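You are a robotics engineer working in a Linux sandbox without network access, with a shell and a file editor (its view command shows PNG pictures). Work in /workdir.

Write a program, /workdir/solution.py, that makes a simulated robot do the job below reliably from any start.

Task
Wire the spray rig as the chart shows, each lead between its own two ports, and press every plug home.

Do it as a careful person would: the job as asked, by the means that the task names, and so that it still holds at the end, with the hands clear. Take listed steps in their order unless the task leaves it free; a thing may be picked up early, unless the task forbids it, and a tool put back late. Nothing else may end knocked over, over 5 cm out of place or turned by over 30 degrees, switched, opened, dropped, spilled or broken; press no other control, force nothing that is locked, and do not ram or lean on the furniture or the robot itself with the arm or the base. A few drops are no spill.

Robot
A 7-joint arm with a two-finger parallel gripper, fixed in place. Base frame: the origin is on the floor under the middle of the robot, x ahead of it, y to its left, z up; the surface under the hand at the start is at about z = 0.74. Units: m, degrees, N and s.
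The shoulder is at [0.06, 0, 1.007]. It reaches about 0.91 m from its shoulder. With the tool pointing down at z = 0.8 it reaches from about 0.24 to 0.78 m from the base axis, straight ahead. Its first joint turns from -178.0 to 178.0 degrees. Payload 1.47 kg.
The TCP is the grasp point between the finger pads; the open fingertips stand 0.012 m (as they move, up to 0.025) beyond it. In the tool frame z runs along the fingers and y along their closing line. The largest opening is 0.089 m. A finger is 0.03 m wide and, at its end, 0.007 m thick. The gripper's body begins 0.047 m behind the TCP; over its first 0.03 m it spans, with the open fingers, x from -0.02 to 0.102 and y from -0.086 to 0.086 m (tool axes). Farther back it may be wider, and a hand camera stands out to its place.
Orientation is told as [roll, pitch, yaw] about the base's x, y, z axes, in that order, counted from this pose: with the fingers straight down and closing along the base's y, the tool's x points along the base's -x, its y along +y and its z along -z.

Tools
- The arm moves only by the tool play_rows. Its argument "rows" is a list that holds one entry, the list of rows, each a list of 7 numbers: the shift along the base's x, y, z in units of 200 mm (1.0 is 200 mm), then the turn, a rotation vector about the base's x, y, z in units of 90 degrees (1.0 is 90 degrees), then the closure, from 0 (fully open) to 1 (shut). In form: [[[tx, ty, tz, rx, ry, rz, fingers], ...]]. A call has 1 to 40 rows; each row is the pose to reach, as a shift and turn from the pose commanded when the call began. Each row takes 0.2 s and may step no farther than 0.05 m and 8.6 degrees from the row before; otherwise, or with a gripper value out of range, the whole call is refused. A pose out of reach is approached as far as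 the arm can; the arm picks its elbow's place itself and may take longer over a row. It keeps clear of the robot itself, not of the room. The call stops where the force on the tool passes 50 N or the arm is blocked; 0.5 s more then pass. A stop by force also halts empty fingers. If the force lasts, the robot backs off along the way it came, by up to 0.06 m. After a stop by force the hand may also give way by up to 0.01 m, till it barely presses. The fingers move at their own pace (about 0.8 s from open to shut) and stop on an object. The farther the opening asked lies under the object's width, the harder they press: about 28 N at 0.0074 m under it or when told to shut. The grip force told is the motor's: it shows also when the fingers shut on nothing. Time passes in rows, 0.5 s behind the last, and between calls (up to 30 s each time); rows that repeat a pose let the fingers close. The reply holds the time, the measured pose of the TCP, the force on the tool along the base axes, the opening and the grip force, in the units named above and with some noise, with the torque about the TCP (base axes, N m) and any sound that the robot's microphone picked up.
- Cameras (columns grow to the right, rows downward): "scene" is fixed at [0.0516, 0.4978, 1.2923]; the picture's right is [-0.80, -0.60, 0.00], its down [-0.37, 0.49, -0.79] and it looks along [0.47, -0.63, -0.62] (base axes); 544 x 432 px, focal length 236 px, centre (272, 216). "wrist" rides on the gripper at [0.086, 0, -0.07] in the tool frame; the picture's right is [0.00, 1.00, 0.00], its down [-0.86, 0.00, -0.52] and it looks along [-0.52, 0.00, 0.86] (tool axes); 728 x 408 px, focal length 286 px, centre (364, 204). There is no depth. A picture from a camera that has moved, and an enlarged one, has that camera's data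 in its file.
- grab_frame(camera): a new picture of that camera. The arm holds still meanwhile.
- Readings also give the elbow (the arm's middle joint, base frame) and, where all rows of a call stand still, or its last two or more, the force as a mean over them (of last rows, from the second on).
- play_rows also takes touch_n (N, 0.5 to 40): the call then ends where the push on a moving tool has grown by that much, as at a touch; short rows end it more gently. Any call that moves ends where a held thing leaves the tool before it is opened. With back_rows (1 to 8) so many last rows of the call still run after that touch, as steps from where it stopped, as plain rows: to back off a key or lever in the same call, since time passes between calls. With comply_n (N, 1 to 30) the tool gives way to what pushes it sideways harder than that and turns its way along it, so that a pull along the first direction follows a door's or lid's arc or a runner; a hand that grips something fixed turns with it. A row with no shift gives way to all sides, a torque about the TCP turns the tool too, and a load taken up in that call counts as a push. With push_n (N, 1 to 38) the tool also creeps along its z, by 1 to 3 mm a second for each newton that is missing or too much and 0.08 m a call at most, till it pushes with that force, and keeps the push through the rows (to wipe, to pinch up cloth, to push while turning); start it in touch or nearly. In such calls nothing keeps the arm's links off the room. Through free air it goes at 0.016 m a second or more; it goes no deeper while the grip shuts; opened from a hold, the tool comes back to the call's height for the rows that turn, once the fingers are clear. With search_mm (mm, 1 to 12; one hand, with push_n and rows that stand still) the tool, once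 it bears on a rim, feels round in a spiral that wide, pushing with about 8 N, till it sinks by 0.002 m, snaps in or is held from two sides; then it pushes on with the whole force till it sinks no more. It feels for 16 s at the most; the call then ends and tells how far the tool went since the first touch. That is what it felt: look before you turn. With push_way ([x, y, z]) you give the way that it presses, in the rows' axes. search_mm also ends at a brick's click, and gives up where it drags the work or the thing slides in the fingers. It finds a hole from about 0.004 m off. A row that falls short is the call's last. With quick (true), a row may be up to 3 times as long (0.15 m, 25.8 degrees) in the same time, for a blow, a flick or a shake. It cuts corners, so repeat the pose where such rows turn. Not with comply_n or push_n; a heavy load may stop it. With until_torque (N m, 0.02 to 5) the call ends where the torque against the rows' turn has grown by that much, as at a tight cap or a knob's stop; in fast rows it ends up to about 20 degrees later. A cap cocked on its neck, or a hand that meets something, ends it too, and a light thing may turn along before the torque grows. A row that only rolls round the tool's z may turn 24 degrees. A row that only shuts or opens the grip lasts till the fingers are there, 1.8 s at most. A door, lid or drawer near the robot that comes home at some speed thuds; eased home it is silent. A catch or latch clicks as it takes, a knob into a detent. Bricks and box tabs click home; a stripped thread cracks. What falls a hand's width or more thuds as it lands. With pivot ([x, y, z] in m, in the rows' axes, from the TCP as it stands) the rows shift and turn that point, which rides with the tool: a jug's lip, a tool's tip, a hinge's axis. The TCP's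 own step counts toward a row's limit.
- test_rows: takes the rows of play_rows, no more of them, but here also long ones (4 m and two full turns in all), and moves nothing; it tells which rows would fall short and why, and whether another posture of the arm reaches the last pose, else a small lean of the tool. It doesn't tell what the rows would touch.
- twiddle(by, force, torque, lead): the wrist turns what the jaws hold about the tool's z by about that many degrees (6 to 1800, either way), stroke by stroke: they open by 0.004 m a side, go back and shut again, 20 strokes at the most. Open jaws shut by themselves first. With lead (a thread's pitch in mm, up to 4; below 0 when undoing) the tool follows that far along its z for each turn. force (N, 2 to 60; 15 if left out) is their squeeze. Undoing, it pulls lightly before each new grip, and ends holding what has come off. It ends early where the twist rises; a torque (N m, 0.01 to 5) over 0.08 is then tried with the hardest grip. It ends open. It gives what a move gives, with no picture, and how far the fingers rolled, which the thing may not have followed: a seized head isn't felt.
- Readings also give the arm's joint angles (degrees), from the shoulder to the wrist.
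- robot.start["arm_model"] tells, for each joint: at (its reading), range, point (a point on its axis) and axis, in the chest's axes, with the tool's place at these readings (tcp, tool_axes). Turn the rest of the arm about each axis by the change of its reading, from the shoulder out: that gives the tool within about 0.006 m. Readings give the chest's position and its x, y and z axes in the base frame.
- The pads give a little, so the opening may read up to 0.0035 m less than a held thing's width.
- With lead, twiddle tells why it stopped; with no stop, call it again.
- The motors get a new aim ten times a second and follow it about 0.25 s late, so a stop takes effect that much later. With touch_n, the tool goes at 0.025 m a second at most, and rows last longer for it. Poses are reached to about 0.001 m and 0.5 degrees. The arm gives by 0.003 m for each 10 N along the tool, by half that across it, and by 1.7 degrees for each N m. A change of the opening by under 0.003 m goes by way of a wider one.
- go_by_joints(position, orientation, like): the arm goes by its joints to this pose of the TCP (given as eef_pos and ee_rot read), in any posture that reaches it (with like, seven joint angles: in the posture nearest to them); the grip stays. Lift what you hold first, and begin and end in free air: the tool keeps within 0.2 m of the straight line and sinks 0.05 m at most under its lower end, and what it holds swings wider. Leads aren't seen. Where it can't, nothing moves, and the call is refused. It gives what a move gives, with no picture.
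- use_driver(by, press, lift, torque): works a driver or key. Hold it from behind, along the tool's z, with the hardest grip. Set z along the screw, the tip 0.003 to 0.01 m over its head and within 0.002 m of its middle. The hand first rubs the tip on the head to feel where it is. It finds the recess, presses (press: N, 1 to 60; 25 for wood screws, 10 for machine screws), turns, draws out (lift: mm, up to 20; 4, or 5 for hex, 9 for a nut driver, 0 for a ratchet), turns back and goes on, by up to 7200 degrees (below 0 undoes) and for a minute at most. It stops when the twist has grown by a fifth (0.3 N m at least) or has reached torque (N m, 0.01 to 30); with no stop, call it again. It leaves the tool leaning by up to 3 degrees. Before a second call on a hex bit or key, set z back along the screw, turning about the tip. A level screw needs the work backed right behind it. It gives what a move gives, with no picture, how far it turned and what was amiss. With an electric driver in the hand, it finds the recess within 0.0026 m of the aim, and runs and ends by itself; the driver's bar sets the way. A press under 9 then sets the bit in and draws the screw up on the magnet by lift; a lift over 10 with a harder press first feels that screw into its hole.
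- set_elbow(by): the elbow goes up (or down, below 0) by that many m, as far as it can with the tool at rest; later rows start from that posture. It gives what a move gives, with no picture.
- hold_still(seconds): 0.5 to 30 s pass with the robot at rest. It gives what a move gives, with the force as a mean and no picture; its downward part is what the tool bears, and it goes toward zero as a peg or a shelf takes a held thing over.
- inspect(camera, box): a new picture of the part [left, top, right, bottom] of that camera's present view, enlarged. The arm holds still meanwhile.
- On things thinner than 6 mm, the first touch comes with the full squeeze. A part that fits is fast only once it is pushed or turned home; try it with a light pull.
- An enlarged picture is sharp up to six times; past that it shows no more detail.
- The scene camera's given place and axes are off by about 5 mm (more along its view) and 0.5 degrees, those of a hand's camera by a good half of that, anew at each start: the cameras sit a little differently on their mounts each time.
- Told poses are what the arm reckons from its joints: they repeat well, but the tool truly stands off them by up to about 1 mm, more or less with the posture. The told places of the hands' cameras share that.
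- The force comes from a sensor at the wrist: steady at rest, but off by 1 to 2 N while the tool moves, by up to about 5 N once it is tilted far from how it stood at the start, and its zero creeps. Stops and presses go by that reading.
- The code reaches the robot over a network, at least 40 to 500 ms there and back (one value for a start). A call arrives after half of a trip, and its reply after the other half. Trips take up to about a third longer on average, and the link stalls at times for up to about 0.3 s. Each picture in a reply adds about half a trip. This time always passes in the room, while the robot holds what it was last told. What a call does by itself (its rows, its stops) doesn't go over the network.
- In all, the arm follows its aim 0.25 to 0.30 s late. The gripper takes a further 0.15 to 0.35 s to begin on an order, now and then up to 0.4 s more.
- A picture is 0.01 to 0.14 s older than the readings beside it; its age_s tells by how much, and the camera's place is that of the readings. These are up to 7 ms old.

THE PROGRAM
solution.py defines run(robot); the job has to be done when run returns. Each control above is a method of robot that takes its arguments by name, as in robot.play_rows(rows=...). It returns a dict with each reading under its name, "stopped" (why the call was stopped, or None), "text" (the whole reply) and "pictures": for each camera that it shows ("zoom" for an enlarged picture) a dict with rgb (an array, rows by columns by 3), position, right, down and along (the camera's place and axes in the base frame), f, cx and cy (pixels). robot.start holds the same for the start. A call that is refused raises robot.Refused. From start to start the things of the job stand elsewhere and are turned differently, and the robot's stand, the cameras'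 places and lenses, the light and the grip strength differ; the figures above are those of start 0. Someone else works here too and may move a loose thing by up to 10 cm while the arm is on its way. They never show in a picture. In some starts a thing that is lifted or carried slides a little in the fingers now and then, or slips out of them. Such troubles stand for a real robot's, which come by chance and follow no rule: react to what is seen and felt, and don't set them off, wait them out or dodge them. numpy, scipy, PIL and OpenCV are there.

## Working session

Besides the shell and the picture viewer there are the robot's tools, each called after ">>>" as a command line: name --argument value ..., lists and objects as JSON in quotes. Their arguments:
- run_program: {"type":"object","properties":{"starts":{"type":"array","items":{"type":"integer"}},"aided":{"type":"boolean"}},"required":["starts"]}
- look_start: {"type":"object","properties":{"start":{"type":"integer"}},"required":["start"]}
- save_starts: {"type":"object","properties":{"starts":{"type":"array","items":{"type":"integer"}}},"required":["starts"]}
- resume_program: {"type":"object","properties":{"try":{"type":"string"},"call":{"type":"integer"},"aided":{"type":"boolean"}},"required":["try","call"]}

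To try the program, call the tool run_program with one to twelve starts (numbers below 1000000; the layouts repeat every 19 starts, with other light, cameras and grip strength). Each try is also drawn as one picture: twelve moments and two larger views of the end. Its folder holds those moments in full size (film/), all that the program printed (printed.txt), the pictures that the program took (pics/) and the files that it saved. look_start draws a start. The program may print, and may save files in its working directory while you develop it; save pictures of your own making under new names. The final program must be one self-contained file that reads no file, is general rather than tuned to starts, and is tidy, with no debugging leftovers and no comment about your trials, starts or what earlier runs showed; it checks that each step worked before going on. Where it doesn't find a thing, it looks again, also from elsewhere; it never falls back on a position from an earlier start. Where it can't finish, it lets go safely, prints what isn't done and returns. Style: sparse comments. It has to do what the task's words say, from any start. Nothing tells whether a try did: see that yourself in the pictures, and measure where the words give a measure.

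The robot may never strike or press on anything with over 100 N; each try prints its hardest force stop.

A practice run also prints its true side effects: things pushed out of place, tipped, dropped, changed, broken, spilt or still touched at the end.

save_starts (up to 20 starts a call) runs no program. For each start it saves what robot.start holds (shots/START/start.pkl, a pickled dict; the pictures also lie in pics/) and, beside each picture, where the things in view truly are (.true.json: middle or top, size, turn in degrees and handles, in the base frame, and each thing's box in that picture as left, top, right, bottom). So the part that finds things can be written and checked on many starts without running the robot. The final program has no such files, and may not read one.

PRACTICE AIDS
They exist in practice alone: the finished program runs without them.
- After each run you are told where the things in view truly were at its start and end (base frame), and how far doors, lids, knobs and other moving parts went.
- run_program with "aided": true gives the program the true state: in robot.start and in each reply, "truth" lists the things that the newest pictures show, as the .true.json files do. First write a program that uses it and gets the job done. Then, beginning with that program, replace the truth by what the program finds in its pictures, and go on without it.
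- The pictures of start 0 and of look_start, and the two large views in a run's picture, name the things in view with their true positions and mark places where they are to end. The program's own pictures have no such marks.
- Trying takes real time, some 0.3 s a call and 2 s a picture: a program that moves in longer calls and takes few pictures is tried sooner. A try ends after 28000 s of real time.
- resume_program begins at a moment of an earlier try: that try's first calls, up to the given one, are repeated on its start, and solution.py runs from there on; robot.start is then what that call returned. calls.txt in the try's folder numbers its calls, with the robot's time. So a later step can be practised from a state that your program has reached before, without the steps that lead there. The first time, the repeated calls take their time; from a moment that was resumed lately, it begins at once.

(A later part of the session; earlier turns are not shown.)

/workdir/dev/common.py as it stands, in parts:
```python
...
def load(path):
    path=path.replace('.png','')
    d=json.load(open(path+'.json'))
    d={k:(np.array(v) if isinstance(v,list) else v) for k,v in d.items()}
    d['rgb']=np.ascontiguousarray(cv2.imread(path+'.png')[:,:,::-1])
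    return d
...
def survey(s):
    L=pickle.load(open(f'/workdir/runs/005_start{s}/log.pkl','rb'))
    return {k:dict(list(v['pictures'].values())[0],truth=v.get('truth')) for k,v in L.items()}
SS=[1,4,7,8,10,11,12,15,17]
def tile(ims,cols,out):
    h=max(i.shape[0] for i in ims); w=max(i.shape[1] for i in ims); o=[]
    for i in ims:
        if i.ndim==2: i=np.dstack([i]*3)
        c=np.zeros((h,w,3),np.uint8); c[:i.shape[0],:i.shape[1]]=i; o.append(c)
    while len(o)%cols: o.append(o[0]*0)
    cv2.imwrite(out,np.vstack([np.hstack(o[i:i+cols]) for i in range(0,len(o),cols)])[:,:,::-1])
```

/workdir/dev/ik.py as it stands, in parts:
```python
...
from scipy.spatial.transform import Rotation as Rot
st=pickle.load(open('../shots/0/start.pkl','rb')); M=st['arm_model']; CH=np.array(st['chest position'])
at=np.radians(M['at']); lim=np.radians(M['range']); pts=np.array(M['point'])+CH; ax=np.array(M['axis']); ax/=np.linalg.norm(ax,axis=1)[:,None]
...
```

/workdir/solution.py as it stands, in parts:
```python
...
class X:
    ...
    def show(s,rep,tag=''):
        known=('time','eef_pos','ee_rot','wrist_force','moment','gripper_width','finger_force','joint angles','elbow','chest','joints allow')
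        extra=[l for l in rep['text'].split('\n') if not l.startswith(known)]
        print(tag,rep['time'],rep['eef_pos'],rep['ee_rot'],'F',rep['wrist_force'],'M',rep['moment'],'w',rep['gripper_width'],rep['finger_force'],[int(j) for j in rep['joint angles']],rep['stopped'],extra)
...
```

View /workdir/dev/a.png

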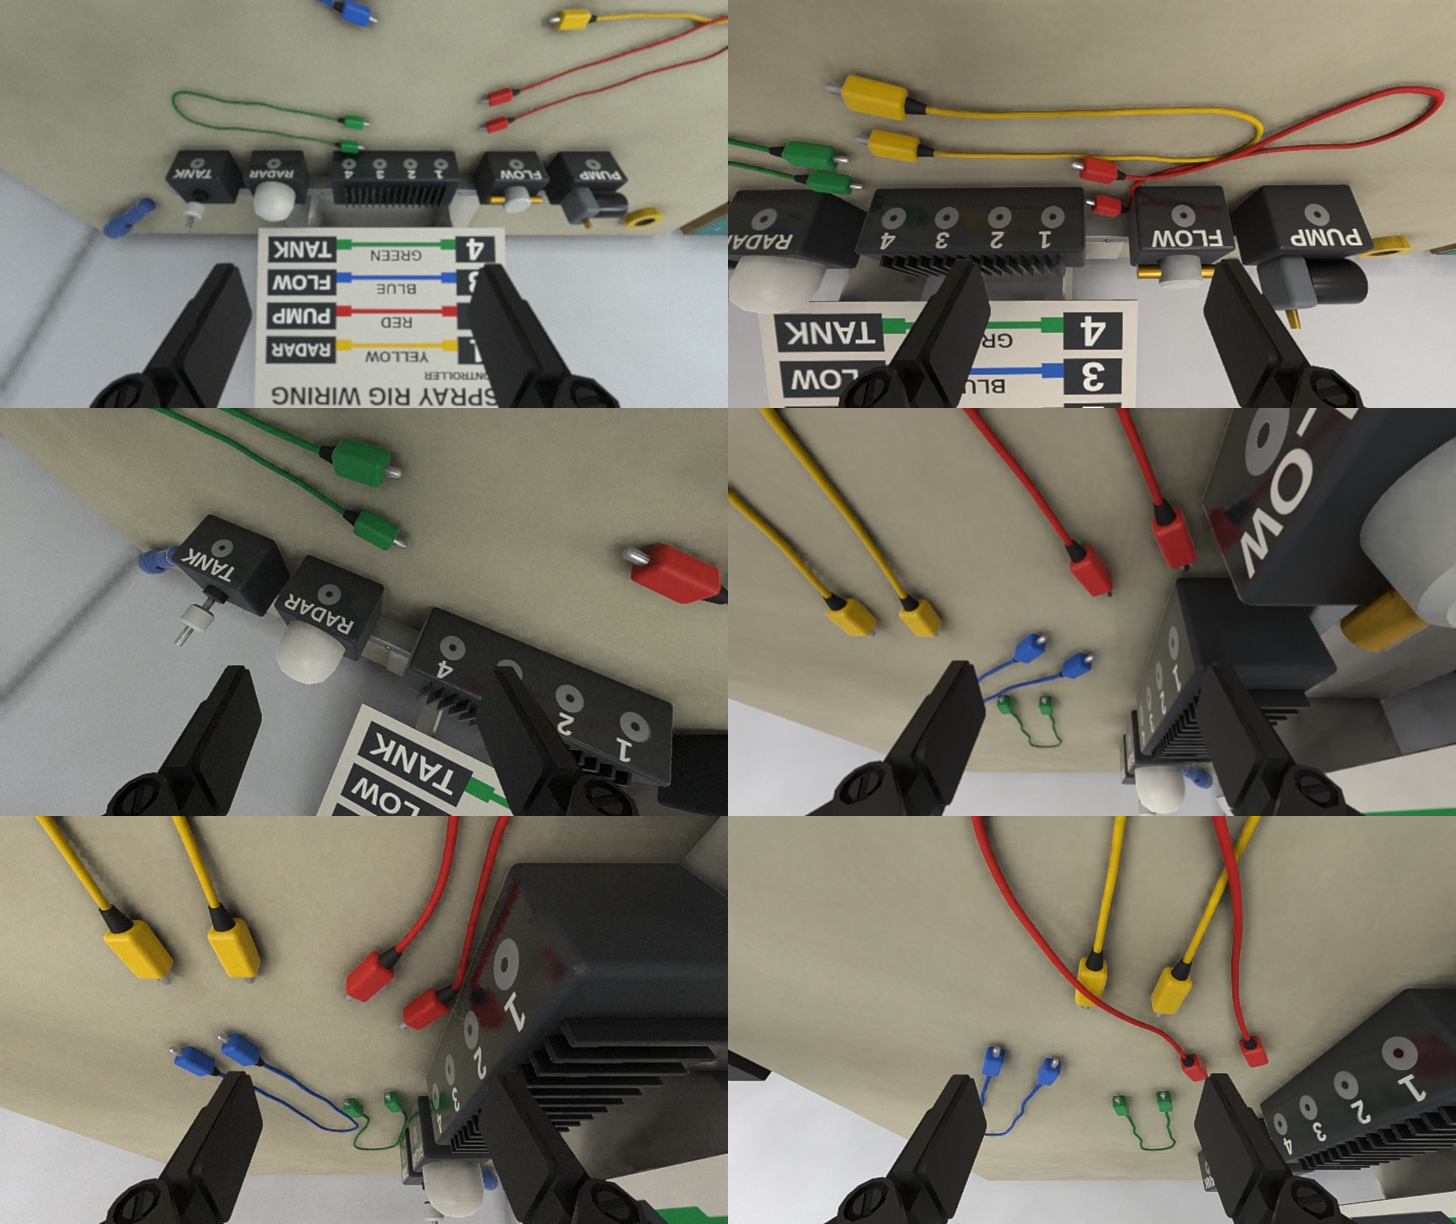

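```bash
cd /workdir/dev; mkdir -p src; cat > src/a_head.py <<'E'
"""Wire the spray rig: read the chart, find ports and plugs with the wrist camera, press each plug home."""
import itertools

import cv2
import numpy as np
from scipy import ndimage
from scipy.optimize import least_squares, linear_sum_assignment
from scipy.spatial import cKDTree
from scipy.spatial.transform import Rotation

UP = np.array([0.0, 0.0, 1.0])
TABLE_GUESS = 0.74

# Parts, in metres. A plug's frame sits in the middle of its body, with x toward the pin.
PORT_HEIGHT = 0.031
RING_RADIUS, HOLE_RADIUS = 0.0105, 0.0033
BODY_HALF, SIDE_HALF, EDGE_RADIUS = 0.014, 0.0075, 0.002
PIN_LENGTH, BOOT_LENGTH = 0.010, 0.010
CABLE_RADIUS = 0.002
HUES = {"red": 0.0, "yellow": 46.0, "green": 138.0, "blue": 220.0}


def unit(v):
    return v / np.linalg.norm(v, axis=-1, keepdims=True)


def wrap(degrees):
    return (degrees + 180.0) % 360.0 - 180.0


def turn(axes, degrees):
    return Rotation.from_euler(axes, degrees, degrees=True).as_matrix()


def from_vector(radians):
    return cv2.Rodrigues(np.asarray(radians, float))[0]


def to_vector(matrix):
    return Rotation.from_matrix(matrix).as_rotvec()


def heading(v):
    return float(np.degrees(np.arctan2(v[1], v[0])))


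E
cat > src/b_view.py <<'E'
# ---------------------------------------------------------------- pictures

class View:
    """A picture with its camera; mount is the camera's shift and turn off its told place."""

    def __init__(self, picture, mount=np.zeros(6)):
        self.picture = picture
        self.rgb = np.ascontiguousarray(picture["rgb"], np.uint8)
        u, _, vt = np.linalg.svd(np.column_stack([picture[k] for k in ("right", "down", "along")]))
        self.place = np.asarray(picture["position"], float) + u @ vt @ mount[:3]
        self.axes = u @ vt @ from_vector(mount[3:])
        self.f = picture["f"]
        self.centre = np.array([picture["cx"], picture["cy"]]) - 0.5
        self.size = np.array(self.rgb.shape[1::-1])

    def depth(self, points):
        return (points - self.place) @ self.axes[:, 2]

    def project(self, points):
        local = (points - self.place) @ self.axes
        return self.centre + self.f * local[..., :2] / np.maximum(local[..., 2:], 1e-3)

    def rays(self, pixels):
        flat = (np.asarray(pixels, float) - self.centre) / self.f
        return unit(flat @ self.axes[:, :2].T + self.axes[:, 2])

    def on_plane(self, pixels, point, normal=UP):
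        rays = self.rays(pixels)
        return self.place + rays * (((point - self.place) @ normal) / (rays @ normal))[..., None]

    def shows(self, points, margin=0):
        pixels = self.project(points)
        return np.all((pixels >= margin) & (pixels <= self.size - 1 - margin), axis=-1)

    def sample(self, image, grid):
        pixels = np.clip(self.project(grid), -1e4, 1e4).astype(np.float32)
        return cv2.remap(image, pixels[..., 0], pixels[..., 1], cv2.INTER_LINEAR)

    def grey(self):
        return self.rgb.min(axis=2).astype(np.float32)


def plane_grid(middle, across, down, half_width, half_height, step):
    columns = np.arange(-round(half_width / step), round(half_width / step) + 1) * step
    rows = np.arange(-round(half_height / step), round(half_height / step) + 1) * step
    return middle + columns[None, :, None] * across + rows[:, None, None] * down


# ---------------------------------------------------------------- ports

def ring_match(patch, step):
    """Normalised correlation with a port's ring, for each pixel of a square-on patch."""
    reach = RING_RADIUS + 0.0022
    n = int(reach / step) + 1
    radius = np.hypot(*np.mgrid[-n:n + 1, -n:n + 1]) * step
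    ring = np.clip(np.minimum(RING_RADIUS - radius, radius - HOLE_RADIUS) / 0.0015 + 0.5, 0, 1)
    disc = np.clip((reach - radius) / step + 0.5, 0, 1)
    disc /= disc.sum()
    ring -= (ring * disc).sum()
    ring /= np.sqrt((ring ** 2 * disc).sum())
    patch = patch.astype(float)
    variance = cv2.filter2D(patch ** 2, -1, disc) - cv2.filter2D(patch, -1, disc) ** 2
    return cv2.filter2D(patch, -1, ring * disc) / np.sqrt(np.maximum(variance, 16.0))


def find_rings(view):
    """Rough places of all rings that stand at port height."""
    grey, found = view.grey(), []
    height = TABLE_GUESS + PORT_HEIGHT
    for x in np.arange(view.place[0] + 0.15, 0.92, 0.015):
        grid = plane_grid(np.array([x, view.place[1], height]), np.array([0, -1.0, 0]), -UP, 0.7, 0.028, 0.001)
        score = ring_match(view.sample(grey, grid), 0.001)
        peaks = (score == ndimage.maximum_filter(score, 9)) & (score > 0.62)
        peaks[:15] = peaks[-15:] = False
        for row, column in zip(*np.nonzero(peaks)):
            found.append((score[row, column], view.on_plane(view.project(grid[row, column]), height * UP)))
    return found


def row_of_rings(found):
    """The best set of distinct rings on one line, from the robot's left to its right."""
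    kept = []
    for score, point in sorted(found, key=lambda f: -f[0]):
        if all(np.linalg.norm(point - other) > 0.025 for _, other in kept):
            kept.append((score, point))
    best = []
    for (_, a), (_, b) in itertools.combinations(kept[:20], 2):
        normal = np.cross(unit(b - a), UP)
        row = [k for k in kept if abs((k[1] - a) @ normal) < 0.008][:2 * len(HUES)]
        if sum(s for s, _ in row) > sum(s for s, _ in best):
            best = row
    return np.array(sorted((point for _, point in best), key=lambda p: -p[1]))


def locate_ring(view, point, left, reach=0.012, least=0.8):
    """The pixel of the ring that is expected at point, or None where it is hidden."""
    step = 0.0004
    sight = unit(point - view.place)
    if not view.shows(point, 12) or abs(sight @ np.cross(left, UP)) < 0.4:
        return None
    grid = plane_grid(point, -left, -UP, reach + 0.014, reach + 0.014, step)
    rim = round(0.014 / step)
    score = ring_match(view.sample(view.grey(), grid), step)
    inner = score[rim:-rim, rim:-rim]
    row, column = np.add(np.unravel_index(inner.argmax(), inner.shape), rim)
    if score[row, column] < least:
        return None

    def vertex(a, b, c):
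        return np.clip(0.5 * (a - c) / min(a - 2 * b + c, -1e-9), -1, 1) * step

    return view.project(grid[row, column] - left * vertex(*score[row, column - 1:column + 2])
                        - UP * vertex(*score[row - 1:row + 2, column]))


def calibrate(pictures, ports):
    """Adjust the row of ports and the camera's mount together; also gives how often each port was seen."""
    mount, count = np.zeros(6), len(ports)

    def unpack(x):
        left = np.array([-np.sin(x[6]), np.cos(x[6]), 0.0])
        return x[:6], x[7] * np.cross(left, UP) + x[8] * UP + x[9:, None] * left

    for reach in (0.016, 0.005):
        left = unit(ports[0] - ports[-1])
        sightings = []
        for picture in pictures:
            view = View(picture, mount)
            pixels = {i: locate_ring(view, port, left, reach) for i, port in enumerate(ports)}
            seen = [i for i in pixels if pixels[i] is not None]
            if seen:
                noise = np.hypot(0.15, 0.0002 * view.f / view.depth(ports[seen]))[:, None]
                sightings.append((picture, seen, np.array([pixels[i] for i in seen]), noise))
        guess = np.r_[mount, np.arctan2(-left[0], left[1]), ports[0] @ np.cross(left, UP), ports[0, 2], ports @ left]

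        def misfit(x):
            shift, points = unpack(x)
            errors = [((View(p, shift).project(points[i]) - uv) / noise).ravel() for p, i, uv, noise in sightings]
            return np.concatenate(errors + [shift[:3] / 0.004, shift[3:] / 0.008, (x[6:] - guess[6:]) / 0.05])

        mount, ports = unpack(least_squares(misfit, guess, loss="soft_l1", x_scale=0.001).x)
    return mount, ports, np.bincount([i for s in sightings for i in s[1]], minlength=count)


E
cat > t3.py <<'E'
from common import survey,SS,tile
exec(open('src/a_head.py').read()+open('src/b_view.py').read())
import time,pickle
np.set_printoptions(precision=2,suppress=True,linewidth=200)
out={};ims=[]
for s in SS:
    S=survey(s); t=time.time()
    f=find_rings(View(S['A'])); ports=row_of_rings(f)
    pics=[S[k] for k in 'ABCDEFG']
    m,p,n=calibrate(pics,ports)
    left=unit(p[0]-p[-1]); res=[]
    for pic in pics:
        v=View(pic,m); e=[(locate_ring(v,q,left,.005),q) for q in p]
        e=[np.linalg.norm(a-v.project(q))*v.depth(q)/v.f*1000 for a,q in e if a is not None]
        res.append(np.mean(e) if e else -1)
    print(s,len(ports),m[:3]*1000,np.degrees(m[3:]),p[3]*1000,'yaw%.2f'%(heading(left)-90),n,np.array(res),'%.1fs'%(time.time()-t))
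    if s==1: print(-np.diff(p@left)*1000)
    out[s]=(m,p)
    v=View(S['A'],m); v0=View(S['A'])
    g=plane_grid(v0.place+v0.axes@[0,.035,.105],v0.axes[:,0],v0.axes[:,1],.08,.03,.0002)
    ims.append(v.sample(v.grey(),g)<60)
pickle.dump(out,open('cal.pkl','wb'))
cv2.imwrite('a.png',np.mean(ims,0)*255)
E
python3 t3.py
```

```text
1 8 [ 1.8  -2.15  1.1 ] [ 0.02 -0.1  -0.02] [681.86 -27.27 773.12] yaw0.01 [3 4 5 7 7 7 5 4] [0.15 0.19 0.09 0.17 0.19 0.19 0.14] 1.7s
[120.05 118.    48.18  48.05  48.17 118.13 120.19]
4 8 [ 2.23 -0.91  0.35] [0.22 0.04 0.24] [681.07 -77.42 773.75] yaw-0.15 [4 4 5 7 7 7 5 5] [0.16 0.33 0.34 0.17 0.4  0.17 0.75] 1.8s
7 8 [-1.4  -1.29  0.09] [-0.03 -0.31  0.19] [680.42 -75.13 772.99] yaw0.08 [4 5 5 5 7 7 6 4] [0.1  0.14 0.11 0.14 0.21 0.14 0.11] 1.7s
8 8 [-1.49  2.    0.43] [ 0.31 -0.21 -0.23] [680.33 -73.83 773.88] yaw-0.11 [4 4 7 7 5 5 5 4] [0.56 0.7  0.34 0.15 0.63 0.16 0.9 ] 1.8s
10 8 [ 2.06 -0.09  0.56] [-0.19 -0.06 -0.15] [728.57 -75.3  773.18] yaw-0.17 [4 4 5 7 7 7 5 5] [0.2  0.19 0.24 0.16 0.17 0.14 0.38] 1.8s
11 8 [-1.75 -1.11  0.61] [0.06 0.09 0.35] [ 681.88 -225.11  773.57] yaw-0.14 [4 4 6 7 7 6 5 3] [0.26 0.16 0.11 0.29 0.25 0.1  0.33] 1.8s
12 8 [ 1.34 -0.93 -2.6 ] [ 0.03 -0.14  0.3 ] [680.8  -74.02 772.98] yaw-0.04 [4 4 6 7 7 7 5 4] [0.07 0.08 0.21 0.11 0.24 0.05 0.09] 1.9s
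15 8 [-1.91  0.79  2.11] [-0.06 -0.14  0.11] [ 678.42 -126.13  772.83] yaw-0.24 [4 4 7 7 7 5 5 4] [0.19 0.24 0.2  0.13 0.09 0.05 0.46] 1.8s
17 8 [ 1.28  1.51 -1.47] [ 0.35 -0.33 -0.38] [ 679.79 -124.95  772.64] yaw-0.01 [4 4 7 7 7 5 5 4] [0.2  0.2  0.18 0.23 0.24 0.13 0.13] 1.9s[ WARN:0@16.621] global loadsave.cpp:1063 imwrite_ Unsupported depth image for selected encoder is fallbacked to CV_8U.
```

View /workdir/dev/a.png

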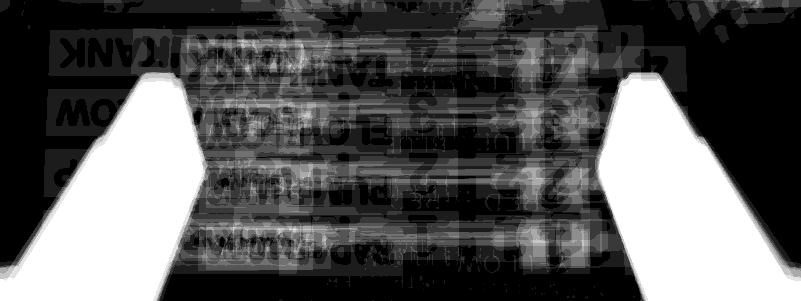

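```bash
cd /workdir/dev; sed -i 's/PORT_HEIGHT = 0.031/PORT_HEIGHT = 0.0325/' src/a_head.py; cat > src/d_plug.py <<'E'
# ---------------------------------------------------------------- plugs and cables

def circle(x, radius):
    angles = np.linspace(0, 2 * np.pi, 16, endpoint=False)
    return np.column_stack([np.full(16, x), radius * np.cos(angles), radius * np.sin(angles)])


def rounded_box(half, radius):
    octant = unit(np.array(list(itertools.product((0.0, 1.0), repeat=3)))[1:])
    signs = np.array(list(itertools.product((-1, 1), repeat=3)))
    return (signs[:, None] * (np.subtract(half, radius) + radius * octant)).reshape(-1, 3)


TIP, TAIL = BODY_HALF + PIN_LENGTH, BODY_HALF + BOOT_LENGTH
BODY = rounded_box([BODY_HALF, SIDE_HALF, SIDE_HALF], EDGE_RADIUS)
BOOT = np.vstack([circle(-BODY_HALF, 0.005), circle(-TAIL, 0.003)])
PIN = np.vstack([circle(BODY_HALF, 0.0027), circle(TIP - 0.002, 0.0027), circle(TIP, 0.001)])
STUB = np.vstack([circle(-TAIL, CABLE_RADIUS), circle(-TAIL - 0.012, CABLE_RADIUS)])


class Colours:
    """How strongly each pixel of a view shows each lead's colour."""

    def __init__(self, view):
        smooth = cv2.GaussianBlur(view.rgb.astype(np.float32), (0, 0), 0.7)
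        hue = cv2.cvtColor(smooth, cv2.COLOR_RGB2HSV)[..., 0]
        self.value = smooth.max(axis=2)
        self.light = max(float(np.percentile(self.value, 85)), 90.0)
        chroma = np.maximum(self.value - 1.35 * smooth.min(axis=2), 0) / self.light
        self.strength = {name: chroma * (np.abs(wrap(hue - angle)) < (22 if angle < 90 else 38))
                         for name, angle in HUES.items()}
        self.cover = {}
        for name, strength in self.strength.items():
            peak = cv2.dilate(cv2.blur(strength, (2, 2)), np.ones((7, 7)))
            self.cover[name] = np.clip(strength / np.maximum(peak, 0.5 if name == "yellow" else 0.25), 0, 1)
        self.mask = {name: cover > 0.5 for name, cover in self.cover.items()}

    def others(self, colour):
        return np.any([mask for name, mask in self.mask.items() if name != colour], axis=0)


class Plug:
    def __init__(self, colour, centre, axes):
        self.colour, self.centre, self.axes = colour, centre, axes
        self.score = 0.0

    @property
    def yaw(self):
        return heading(self.axes[:, 0])

    def at(self, x):
        return self.centre + x * self.axes[:, 0]

    def outline_distance(self, view, shape, pixels):
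        """How far each pixel lies outside the outline of one convex part."""
        corners = view.project(self.centre + shape @ self.axes.T)
        hull = corners[cv2.convexHull(corners.astype(np.float32), returnPoints=False)[:, 0]]
        edges = np.roll(hull, -1, axis=0) - hull
        normals = unit(np.column_stack([edges[:, 1], -edges[:, 0]]) + 1e-12)
        return (pixels @ normals.T - (hull * normals).sum(axis=1)).max(axis=1)

    def render(self, view, pixels, blur):
        """The share of each pixel that shows the plug's colour, and the share that shows its boot."""
        body, boot, pin, stub = (0.5 - 0.5 * np.tanh(self.outline_distance(view, shape, pixels) / blur)
                                 for shape in (BODY, BOOT, PIN, STUB))
        ahead = (view.place - self.centre) @ self.axes[:, 0]
        if ahead < -BODY_HALF:
            return np.maximum(body * (1 - boot), stub), boot * (1 - stub)
        return np.maximum(body * (1 - pin * (ahead > BODY_HALF)), stub * (1 - boot)), boot * (1 - body)


def pixels_around(view, plug, hidden, margin):
    scale = view.f / view.depth(plug.centre)
    corners = view.project(plug.centre + np.vstack([BODY, BOOT]) @ plug.axes.T)
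    low = np.clip(corners.min(axis=0) - margin * scale - 2, 0, view.size - 1).astype(int)
    high = np.clip(corners.max(axis=0) + margin * scale + 3, 1, view.size).astype(int)
    stride = int(np.sqrt(np.prod(high - low) / 3000)) + 1
    rows, columns = np.mgrid[low[1]:high[1], low[0]:high[0]].reshape(2, -1)
    keep = ((columns + stride * rows) % (stride * stride + (stride > 1)) == 0) & ~hidden[rows, columns]
    pixels = np.column_stack([columns, rows])[keep]
    near = np.minimum(plug.outline_distance(view, BODY, pixels), plug.outline_distance(view, BOOT, pixels))
    return pixels[near < margin * scale + 2]


def fit_outline(sights, pose, start, spread, blurs=(0.0015, 0.0)):
    """Fit the plug pose(x) to its colour in each (view, colours); spread is how far each number may stray."""
    x = np.array(start, float)
    colour = pose(x).colour
    hidden = [ndimage.binary_dilation(colours.others(colour)) for _, colours in sights]
    for blur in blurs:
        data = []
        for (view, colours), mask in zip(sights, hidden):
            pixels = pixels_around(view, pose(x), mask, 0.002 + 2 * blur)
            if len(pixels) < 40:
                return pose(x)
            width = max(blur * view.f / view.depth(pose(x).centre), 1.3)
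            data.append((view, pixels, width, colours.cover[colour][pixels[:, 1], pixels[:, 0]]))

        def misfit(x):
            errors = [(pose(x).render(v, p, w)[0] - seen) * 30 / np.sqrt(len(p)) for v, p, w, seen in data]
            return np.concatenate(errors + [0.5 * (x - start) / spread])

        x = least_squares(misfit, x, x_scale=spread, max_nfev=15, ftol=1e-4).x
    plug = pose(x)
    view, pixels, width, seen = data[-1]
    drawn, boot = plug.render(view, pixels, width)
    colours = sights[-1][1]
    dark = np.clip(2.2 - 3 * colours.value[pixels[:, 1], pixels[:, 0]] / colours.light, 0, 1) * (1 - seen)
    overlap = np.minimum(drawn, seen).sum() / max(np.maximum(drawn, seen).sum(), 1)
    plug.score = overlap * (0.6 + 0.4 * (boot ** 2 * dark).sum() / ((boot ** 2).sum() + 1))
    return plug


def lying(colour, x):
    return Plug(colour, np.array(x[:3]), from_vector(x[3] * UP))


def find_plugs(view, colours, colour, table, near=None):
    """Plugs of one colour that lie on the table, the best fit first."""
    level = (table + SIDE_HALF) * UP
    pixels = np.dstack(np.meshgrid(np.arange(view.size[0]), np.arange(view.size[1])))
    places = view.on_plane(pixels, level)
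    metres = np.clip(view.depth(places), 0, 1.0) / view.f
    mask = colours.mask[colour]
    if not mask.any():
        return []
    size = 2 * int(0.005 / max(np.median(metres[mask]), 2e-4)) + 3
    closed = cv2.morphologyEx(mask.astype(np.uint8), cv2.MORPH_CLOSE, np.ones((size, size))) > 0
    whole = mask | (closed & ndimage.binary_dilation(colours.others(colour), iterations=2))
    thickness = ndimage.distance_transform_edt(whole) * metres
    labels, count = ndimage.label(thickness > 0.0058)
    plugs = []
    for label in range(1, count + 1):
        core = labels == label
        middle = np.average(places[core], axis=0, weights=thickness[core] ** 4)
        if not 0.0065 < thickness[core].max() < 0.018 or (near is not None and not near(middle)):
            continue
        trials = [np.r_[middle, yaw] for yaw in np.radians(np.arange(0, 360, 20))]
        around = pixels_around(view, lying(colour, trials[0]), colours.others(colour), 0.02)
        seen = colours.cover[colour][around[:, 1], around[:, 0]]
        best = min(trials, key=lambda x: ((lying(colour, x).render(view, around, 1.5)[0] - seen) ** 2).sum())
        fits = [fit_outline([(view, colours)], lambda x: lying(colour, x), best + [0, 0, 0, flip],
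                            np.array([0.01, 0.01, 0.0003, 0.6])) for flip in (0, np.pi)]
        plugs.append(max(fits, key=lambda p: p.score))
    kept = []
    for plug in sorted(plugs, key=lambda p: -p.score):
        if plug.score > 0.5 and all(np.linalg.norm(plug.centre - other.centre) > 0.013 for other in kept):
            kept.append(plug)
    return kept


E
cat >> common.py <<'E'
def draw_plug(im,view,p,shapes,col=(255,0,255)):
    for sh in shapes:
        c=view.project(p.centre+sh@p.axes.T); h=cv2.convexHull((c*16).astype(np.int32))
        cv2.polylines(im,[h],True,col,1,cv2.LINE_AA,4)
    u=view.project(p.centre); cv2.putText(im,'%.2f'%p.score,(int(u[0])+10,int(u[1])-10),0,0.4,(0,0,0),1)
E
cat > t4.py <<'E'
from common import survey,SS,tile,draw_plug
exec(''.join(open('src/'+f).read() for f in ('a_head.py','b_view.py','d_plug.py')))
import time,pickle
np.set_printoptions(precision=2,suppress=True,linewidth=200)
cal=pickle.load(open('cal.pkl','rb')); ims=[]; good=[]
for s in SS:
    S=survey(s); m,p=cal[s]
    for k in list(S)[-3:]:
        t=time.time(); v=View(S[k],m); C=Colours(v); im=v.rgb.copy(); o=[]
        for c in HUES:
            T=np.array([t['centre'] for t in S['G']['truth']+S['C']['truth'] if t['name']==c+' plug'])
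            for q in find_plugs(v,C,c,.74,lambda m:m[0]<p[0,0]+.04):
                draw_plug(im,v,q,(BODY,BOOT,PIN)); e=np.linalg.norm((T-q.centre)[:,:2],axis=1).min()*1000 if len(T) else -1
                o.append('%s%.1f/%.2f'%(c[0],e,q.score))
                if k!='G' and q.score>.85 and v.depth(q.centre)<.19: good.append((s,k,q))
        print(s,k,' '.join(o),'%.1fs'%(time.time()-t))
        if (s,k) in [(7,'G'),(1,'G'),(10,'G'),(17,'red'),(15,'red'),(12,'yellow')]: ims.append(im)
tile(ims,2,'a.png')
pickle.dump([(s,k,q.colour,q.centre,q.yaw) for s,k,q in good],open('good.pkl','wb'))
E
python3 t4.py
```

```text
1 G r2.4/0.73 r2.8/0.71 y1.9/0.76 g4.2/0.71 g2.3/0.66 b2.2/0.83 b1.9/0.78 0.8s
1 red r3.2/0.83 r2.6/0.81 y2.0/0.86 y1.9/0.85 0.7s
1 yellow r5.3/0.83 y3.5/0.86 y3.0/0.82 g15.4/0.57 0.9s
4 G r1.9/0.76 r2.0/0.74 y1.9/0.76 y1.8/0.72 g2.8/0.66 g2.2/0.63 b1.7/0.83 0.7s
4 red r3.5/0.85 r2.5/0.83 b3.5/0.78 b3.7/0.72 0.6s
4 yellow r4.4/0.71 y3.7/0.84 y4.3/0.84 0.6s
7 G r4.7/0.69 r9.6/0.68 y2.1/0.76 y1.4/0.76 g1.0/0.67 g1.7/0.65 b1.6/0.79 b1.8/0.73 0.7s
7 blue g3.9/0.77 g4.3/0.51 b2.5/0.77 b3.2/0.75 0.9s
7 green y4.2/0.65 y3.8/0.54 g3.2/0.78 g3.4/0.70 b2.9/0.76 b3.3/0.75 1.0s
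8 G r2.2/0.84 r2.6/0.81 y3.5/0.85 y3.1/0.81 g1.4/0.66 g2.3/0.65 b1.4/0.75 b1.9/0.70 0.8s
8 red r0.5/0.85 r1.5/0.85 y8.1/0.54 g1.9/0.50 0.7s
8 yellow r1.8/0.79 r1.1/0.79 y1.1/0.89 y0.6/0.85 0.5s
10 G r2.6/0.76 r1.7/0.74 y2.4/0.87 y2.1/0.83 g1.3/0.73 g0.8/0.69 b1.5/0.86 0.6s
10 red r0.9/0.86 r1.6/0.83 y2.7/0.83 y1.8/0.81 g3.8/0.65 g3.5/0.53 0.5s
10 yellow r0.3/0.88 y0.3/0.86 y1.2/0.84 g3.4/0.77 g2.6/0.76 0.8s
11 G r2.6/0.77 r2.9/0.74 y2.9/0.82 y3.0/0.80 g3.6/0.71 g2.8/0.69 b2.1/0.79 b2.6/0.76 0.6s
11 red r2.2/0.87 r1.7/0.81 g6.2/0.79 g4.4/0.78 0.5s
11 yellow r3.5/0.70 y2.3/0.84 y2.6/0.83 g3.1/0.56 g13.6/0.53 b5.0/0.50 0.7s
12 G r2.4/0.77 r2.4/0.75 y3.3/0.80 y3.1/0.77 g2.5/0.71 g2.5/0.67 b2.6/0.82 0.7s
12 red r0.5/0.86 r0.4/0.83 b49.7/0.74 b1.0/0.60 0.7s
12 yellow r1.1/0.78 r0.9/0.73 y1.3/0.85 y1.3/0.83 0.7s
15 G r1.3/0.78 r1.2/0.74 y1.3/0.81 y1.2/0.79 g0.7/0.62 g1.0/0.61 b1.4/0.77 b1.2/0.71 0.8s
15 red r1.4/0.85 r1.2/0.84 y2.0/0.85 y1.4/0.84 b3.8/0.69 b3.9/0.67 0.6s
15 yellow r1.2/0.88 r1.2/0.87 y1.2/0.85 y1.1/0.85 b2.4/0.50 0.7s
17 G r2.5/0.76 r1.7/0.73 y2.0/0.84 y1.5/0.81 g1.4/0.68 g1.2/0.64 b1.3/0.71 b0.6/0.70 0.8s
17 red r0.6/0.86 r0.1/0.81 y1.9/0.81 y1.4/0.80 b2.4/0.52 0.6s
17 yellow y0.9/0.85 y0.4/0.84 b2.0/0.79 b2.6/0.77 0.6s
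```

View /workdir/dev/a.png

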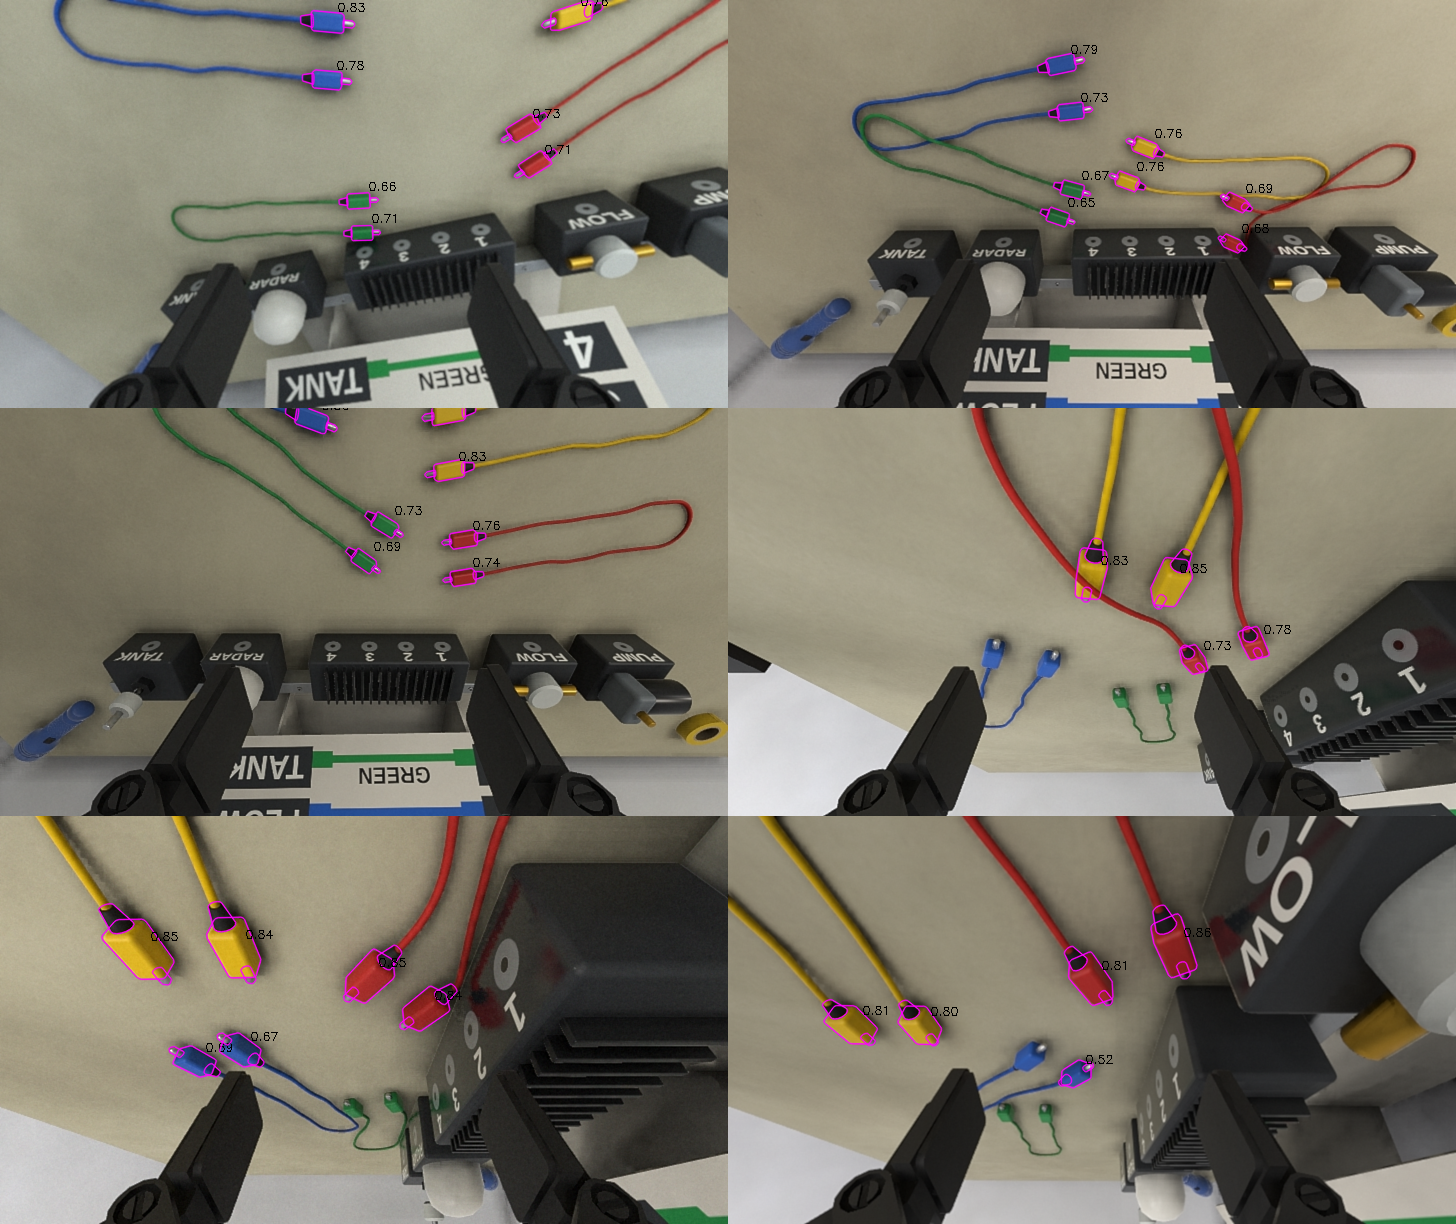

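```bash
cd /workdir/dev; cat > src/c_chart.py <<'E'
# ---------------------------------------------------------------- chart

def lettering(patch):
    """The light text of a dark patch, stretched to a standard size, and its width over its height."""
    low, high = np.percentile(patch, (30, 98))
    if high - low < 30:
        return None
    ink = np.clip((patch - low) / (high - low), 0, 1).astype(np.float32)
    labels, _ = ndimage.label(ink > 0.55)
    letters = [(r, c) for r, c in ndimage.find_objects(labels)
               if r.stop - r.start > 0.3 * len(ink) and c.start > 0 and c.stop < ink.shape[1]]
    if not letters:
        return None
    top, bottom = min(r.start for r, _ in letters), max(r.stop for r, _ in letters)
    left, right = min(c.start for _, c in letters), max(c.stop for _, c in letters)
    text = cv2.GaussianBlur(cv2.resize(ink[top:bottom, left:right], (96, 24)), (0, 0), 1.3)
    return unit((text - text.mean()).ravel()), (right - left) / (bottom - top)


def likeness(a, b):
    return -1.0 if a is None or b is None else float(a[0] @ b[0]) - 0.3 * max(abs(np.log(a[1] / b[1])) - 0.4, 0)


def port_labels(views, port, left, half_width):
    """The label over one port, as each view that faces it shows it."""
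    middle = port + 0.0215 * UP
    grid = plane_grid(middle, -left, -UP, half_width, 0.0105, 0.0004)
    return [lettering(view.sample(view.grey(), grid)) for view in views
            if view.shows(grid).all() and unit(middle - view.place) @ np.cross(left, UP) > 0.5]


def chart_fields(view, colours):
    """The dark four-cornered fields in a view, as (area, lettering)."""
    dark = (colours.value < 0.5 * colours.light) & ~colours.others(None)
    contours, _ = cv2.findContours(dark.astype(np.uint8), cv2.RETR_LIST, cv2.CHAIN_APPROX_NONE)
    fields = []
    for contour in contours:
        if cv2.contourArea(contour) < 250:
            continue
        area = cv2.drawContours(np.zeros(dark.shape, np.uint8), [contour], 0, 1, -1)
        area = cv2.morphologyEx(area, cv2.MORPH_OPEN, np.ones((5, 5)))
        if area.sum() < 250:
            continue
        hull = cv2.convexHull(cv2.findNonZero(area))
        corners = cv2.approxPolyDP(hull, 0.04 * cv2.arcLength(hull, True), True)[:, 0].astype(np.float32)
        if len(corners) != 4 or area.sum() < 0.92 * cv2.contourArea(hull):
            continue
        rays = view.rays(corners)
        right = unit(np.cross(rays.mean(axis=0), UP))
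        rays = rays - rays.mean(axis=0)
        corners = corners if np.cross(rays[0], rays[1]) @ view.axes[:, 2] > 0 else corners[::-1]
        rays = view.rays(corners)
        corners = np.roll(corners, -int(np.argmax(unit(np.roll(rays, -1, axis=0) - rays) @ right)), axis=0)
        width = int(60 * np.linalg.norm(corners[1] - corners[0]) / np.linalg.norm(corners[2] - corners[1]))
        square = cv2.getPerspectiveTransform(corners, np.float32([[0, 0], [width, 0], [width, 60], [0, 60]]))
        text = lettering(cv2.warpPerspective(view.grey(), square, (max(width, 1), 60))[5:-5])
        if text is not None:
            fields.append((cv2.dilate(area, np.ones((11, 11))) > 0, text))
    return fields


def read_chart(view, labels):
    """For each colour, the two ports whose labels its bar joins; None unless every one is plain."""
    colours = Colours(view)
    fields = chart_fields(view, colours)
    ends = []
    for colour in HUES:
        bars, count = ndimage.label(colours.mask[colour], np.ones((3, 3)))
        touching = [set(np.unique(bars[area])) for area, _ in fields]
        joined = [[text for (_, text), near in zip(fields, touching) if bar in near] for bar in range(1, count + 1)]
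        joined = [texts for texts in joined if len(texts) == 2]
        if len(joined) != 1:
            return None
        ends += joined[0]
    score = np.array([[max((likeness(end, shot) for shot in label), default=-1) for label in labels] for end in ends])
    rows, ports = linear_sum_assignment(-score)
    if score[rows, ports].min() < 0.55:
        return None
    return {colour: sorted(ports[2 * i:2 * i + 2].tolist()) for i, colour in enumerate(HUES)}


E
cat > src/e_arm.py <<'E'
# ---------------------------------------------------------------- arm

# The hand's frame: x away from the camera, y along the closing line, z back up the fingers.
FULL_OPENING, FINGER_REACH, FINGER_HALF, FINGER_THICK = 0.089, 0.0255, 0.015, 0.008


class Stuck(Exception):
    """A step did not work."""


class Pose:
    """A TCP pose. The yaw is not wrapped: 0 to 360 spans the travel of the last joint."""

    def __init__(self, place, yaw, lean=0.0, roll=0.0):
        self.place = np.array(place, float)
        self.angles = np.array([yaw, lean, roll], float)
        self.axes = turn("ZXY", [yaw, roll, -lean])

    def moved(self, shift):
        return Pose(self.place + shift, *self.angles)

    def at_height(self, z):
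        return self.moved((z - self.place[2]) * UP)

    def toward(self, other, share):
        return Pose(self.place + share * (other.place - self.place),
                    *(self.angles + share * (other.angles - self.angles)))

    @staticmethod
    def putting(local, point, *angles):
        """The pose that puts a point of the hand's frame at a point of the room."""
        pose = Pose(point, *angles)
        return pose.moved(-pose.axes @ local)


class Arm:
    def __init__(self, robot):
        self.robot = robot
        self.reply = robot.start
        self.opening = FULL_OPENING
        self.aim = Pose(self.reply["eef_pos"], 0.0)
        self.aim = self.pose()
        self.shoulder = np.add(self.reply["chest position"], (0.06, 0.0, 0.0))
        camera = View(self.picture())
        self.eye = (camera.place - self.aim.place) @ self.aim.axes
        self.gaze = self.aim.axes.T @ camera.axes
        self.focal, self.frame = camera.f, camera.size

    def pose(self):
        yaw, roll, pitch = Rotation.from_euler("xyz", self.reply["ee_rot"], degrees=True).as_euler("ZXY", degrees=True)
        return Pose(self.reply["eef_pos"], self.aim.angles[0] + wrap(yaw - self.aim.angles[0]), -pitch, roll)

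    def force(self):
        return np.array(self.reply.get("mean force", self.reply["wrist_force"]), float)

    def width(self):
        return self.reply["gripper_width"]

    def bearing(self, point):
        return heading(point - self.shoulder)

    def unwrapped(self, yaw, point):
        return self.bearing(point) + (yaw - self.bearing(point)) % 360.0

    def picture(self, box=None):
        if box is None:
            return self.robot.grab_frame(camera="wrist")["pictures"]["wrist"]
        return self.robot.inspect(camera="wrist", box=[int(round(b)) for b in box])["pictures"]["zoom"]

    def looking_at(self, target, distance, row, *angles):
        """The pose from which the target shows in that pixel row, in the middle column."""
        sight = self.gaze @ unit(np.array([0.0, (row - self.frame[1] / 2) / self.focal, 1.0]))
        return Pose.putting(self.eye + distance * sight, target, *angles)

    def rows(self, poses):
        closure = float(np.clip(1 - self.opening / FULL_OPENING, 0, 1))
        return [[*((pose.place - self.aim.place) / 0.2).tolist(),
                 *(to_vector(pose.axes @ self.aim.axes.T) / (np.pi / 2)).tolist(), closure] for pose in poses]

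    def steps(self, waypoints, stride, swing=8.0):
        poses = []
        for a, b in zip([self.aim, *waypoints], waypoints):
            change = np.abs(b.angles - a.angles)
            angle = np.hypot(change[0] + change[1] * np.sin(np.radians(max(abs(a.angles[2]), abs(b.angles[2])))),
                             np.hypot(*change[1:]))
            count = int(max(np.linalg.norm(b.place - a.place) / stride, angle / swing)) + 1
            poses += [a.toward(b, (i + 1) / count) for i in range(count)]
        return poses

    def play(self, *waypoints, stride=0.04, opening=None, rest=1, **options):
        """Go through the waypoints and rest there; gives why the arm stopped short, or None."""
        self.opening = self.opening if opening is None else opening
        poses = self.steps(waypoints or [self.aim], stride)
        poses += poses[-1:] * rest
        while poses:
            part, poses = poses[:40], poses[40:]
            self.reply = self.robot.play_rows(rows=[self.rows(part)], **options)
            self.aim = part[-1]
            stopped = self.reply["stopped"] or ("out of reach" if "out of reach" in self.reply["text"] else None)
            if stopped or "push_n" in options:
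                self.aim = min(part, key=lambda pose: np.linalg.norm(pose.axes - self.pose().axes))
                self.aim = self.pose()
                return stopped
        return None

    def move(self, *waypoints, **options):
        stopped = self.play(*waypoints, **options)
        if stopped:
            raise Stuck(stopped)

    def settle(self, goal, tolerance=0.0004):
        """Take out what the arm stands off a goal."""
        for _ in range(2):
            miss = goal.place - self.pose().place
            if np.linalg.norm(miss) > tolerance:
                self.move(self.aim.moved(miss))

    def reaches(self, *waypoints):
        poses = self.steps(waypoints, 0.12, 30.0)
        return "fall short" not in self.robot.test_rows(rows=[self.rows(poses[:40])])["text"]

    def jump(self, goal):
        """Go to a pose high over the table, in a plain posture with the elbow up."""
        bearing = self.bearing(goal.place)
        like = [bearing, 5.0, 0.0, 105.0, 0.0, 70.0, float(np.clip(180 + bearing - goal.angles[0], -165, 165))]
        angles = Rotation.from_matrix(goal.axes).as_euler("xyz", degrees=True)
        try:
            self.reply = self.robot.go_by_joints(position=goal.place.tolist(), orientation=angles.tolist(), like=like)
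        except self.robot.Refused:
            pass
        self.aim = Pose(goal.place, 180 + self.bearing(self.reply["eef_pos"]) - self.reply["joint angles"][6])
        self.aim = self.pose()
        self.move(goal, opening=FULL_OPENING, rest=2)


E
cat > src/f_survey.py <<'E'
# ---------------------------------------------------------------- the job

class Rig:
    """The row of ports, the wiring that the chart asks for and the camera's mount, found by looking around."""

    def __init__(self, arm):
        self.arm = arm
        self.mount = np.zeros(6)
        pictures = self.find_ports()
        self.table = self.middle[2] - PORT_HEIGHT
        self.wiring = self.find_wiring(pictures)

    def set_ports(self, ports):
        self.ports, self.middle = ports, (ports[0] + ports[-1]) / 2
        self.left = unit(ports[0] - ports[-1])
        self.inward = np.cross(self.left, UP)
        self.yaw = heading(self.inward)

    def standoff(self, points):
        return (self.middle - points) @ self.inward

    def shoot(self, target, distance, row, yaw, lean):
        """A picture of the target, turned at least as far as the last joint needs; None if it is out of reach."""
        pose = self.arm.looking_at(target, distance, row, max(yaw, self.arm.bearing(target) + 14), lean)
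        return None if self.arm.play(pose, rest=3) else self.arm.picture()

    def find_ports(self):
        for x, y in ((0.44, -0.1), (0.38, -0.2), (0.38, 0.05), (0.38, -0.35), (0.38, 0.25)):
            place = np.array([x, y, TABLE_GUESS + 0.32])
            self.arm.jump(Pose(place, max(0.0, self.arm.bearing(place) + 16), 20))
            pictures = [self.arm.picture()]
            ports = row_of_rings(find_rings(View(pictures[0])))
            if len(ports) < 2 * len(HUES):
                continue
            self.set_ports(ports)
            for target, distance, row, yaw, lean in ((ports[-2], 0.29, 215, -10, 30), (self.middle, 0.27, 215, 0, 30),
                                                     (ports[1], 0.29, 215, 0, 30), (self.middle, 0.30, 225, 0, 0)):
                pictures.append(self.shoot(target, distance, row, self.yaw + yaw, lean))
            before = self.middle - 0.18 * self.inward
            pictures.append(self.shoot(before, 0.25, 170, self.yaw + 85, 0))
            pictures = [picture for picture in pictures if picture]
            self.mount, ports, seen = calibrate(pictures, ports)
            self.set_ports(ports)
            if seen.min() >= 2:
                return pictures
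            self.arm.play(self.arm.aim.at_height(place[2]))
        raise Stuck("the rig's ports were not all found")

    def find_wiring(self, pictures):
        gaps = np.r_[1.0, np.linalg.norm(np.diff(self.ports, axis=0), axis=1), 1.0]
        widths = np.minimum(np.minimum(gaps[:-1], gaps[1:]) * 0.4, 0.040)
        views = [View(picture, self.mount) for picture in pictures]
        for side, distance in ((0.0, 0.44), (0.1, 0.5), (-0.1, 0.5), (0.0, 0.38), (0.28, 0.52), (-0.28, 0.52)):
            target = self.middle + 0.19 * (self.inward + UP) + side * self.left
            picture = self.shoot(target, distance, 150, self.yaw, 30)
            if picture:
                views.append(View(picture, self.mount))
                labels = [port_labels(views, port, self.left, width) for port, width in zip(self.ports, widths)]
                wiring = read_chart(views[-1], labels)
                if wiring:
                    return wiring
        raise Stuck("the chart could not be read")


E
cat > dbg.py <<'E'

# ---- dev logging
import pickle as _pk, time as _time
np.set_printoptions(precision=4, suppress=True, linewidth=200)
_LOG = open('log.txt', 'w'); _PICS = []; _STATE = {'n': 0, 'truth': None}
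def log(*a): print(*a, file=_LOG, flush=True)
class Spy:
    def __init__(s, r): s._r = r; s.start = r.start; s.Refused = r.Refused
    def __getattr__(s, name):
        def f(**kw):
            _STATE['n'] += 1
            try: rep = getattr(s._r, name)(**kw)
            except s.Refused as e:
                log('  #%d' % _STATE['n'], name, 'REFUSED', e); raise
            known = ('time', 'eef_pos', 'ee_rot', 'wrist_force', 'moment', 'gripper_width', 'finger_force', 'joint angles', 'elbow', 'chest', 'joints allow')
            extra = [l[:150] for l in rep['text'].split('\n') if not l.startswith(known)]
            if 'eef_pos' in rep:
                _STATE['t'] = rep['time']
                log('  #%d' % _STATE['n'], name[:4], {k: v for k, v in kw.items() if k in ('touch_n', 'push_n', 'search_mm')} or '', rep['time'], rep['eef_pos'], rep['ee_rot'], 'F', rep['wrist_force'], 'w', rep['gripper_width'], [int(j) for j in rep['joint angles']], extra or '')
            elif rep['pictures']:
                p = dict(list(rep['pictures'].values())[0]); p['truth'] = rep.get('truth'); p['n'] = _STATE['n']; _STATE['truth'] = rep.get('truth')
                p['rgb'] = cv2.imencode('.png', np.ascontiguousarray(p['rgb'], np.uint8))[1]; _PICS.append(p)
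                log('  #%d' % _STATE['n'], name)
            else: log('  #%d' % _STATE['n'], name, extra)
            return rep
        return f
def dump(**kw): _pk.dump(dict(pics=_PICS, **kw), open('log.pkl', 'wb'))
E
cat >> common.py <<'E'
import glob,os
def src(): return ''.join(open(f).read() for f in sorted(glob.glob('/workdir/dev/src/*.py')))
def run_log(d):
    L=pickle.load(open(f'/workdir/runs/{d}/log.pkl','rb'))
    for p in L['pics']: p['rgb']=cv2.imdecode(p['rgb'],1)
    L['by']={p['n']:p for p in L['pics']}
    return L
E
cat src/*.py dbg.py - > ../solution.py <<'E'
def run(robot):
    robot=Spy(robot); rig=None
    try:
        arm=Arm(robot); rig=Rig(arm)
        print(rig.wiring, rig.mount, rig.middle, rig.yaw)
        c=rig.middle-0.16*rig.inward; c[2]=rig.table
        arm.jump(arm.looking_at(c,0.48,135,180+rig.yaw,-8))
        v=View(arm.picture([121,0,607,272]),rig.mount); C=Colours(v)
        P={k:find_plugs(v,C,k,rig.table,lambda m:rig.standoff(m)>-.05) for k in HUES}
        p=min(P['blue'],key=lambda p:p.centre[0]); yaw=arm.unwrapped(p.yaw,p.centre)
        arm.move(arm.looking_at(p.centre,0.26,100,yaw),rest=3,opening=0.028)
        v=View(arm.picture([202,9,526,191]),rig.mount)
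        p=find_plugs(v,Colours(v),'blue',rig.table,lambda m:np.linalg.norm(m-p.centre)<.015)[0]; yaw=arm.unwrapped(p.yaw,p.centre)
        g=Pose.putting([-FINGER_HALF,0,-FINGER_REACH],p.at(-0.0172)-SIDE_HALF*UP,yaw,20)
        arm.move(g.moved(0.022*UP),rest=2); arm.picture([264,170,464,282])
        arm.play(g.moved(-0.004*UP),stride=0.003,touch_n=2.5)
        print('touch',arm.pose().place-g.place)
        arm.move(arm.aim.moved(0.001*UP)); arm.move(opening=0); arm.picture([273,215,455,317])
        arm.move(arm.aim.moved(0.05*UP)); arm.picture([273,215,455,317])
        arm.move(arm.aim.moved(-0.05*UP)); arm.move(opening=0.028); arm.move(arm.aim.moved(0.05*UP))
    finally:
        dump(mount=rig and rig.mount,ports=rig and rig.ports)
E
```

```text
(no output)
```

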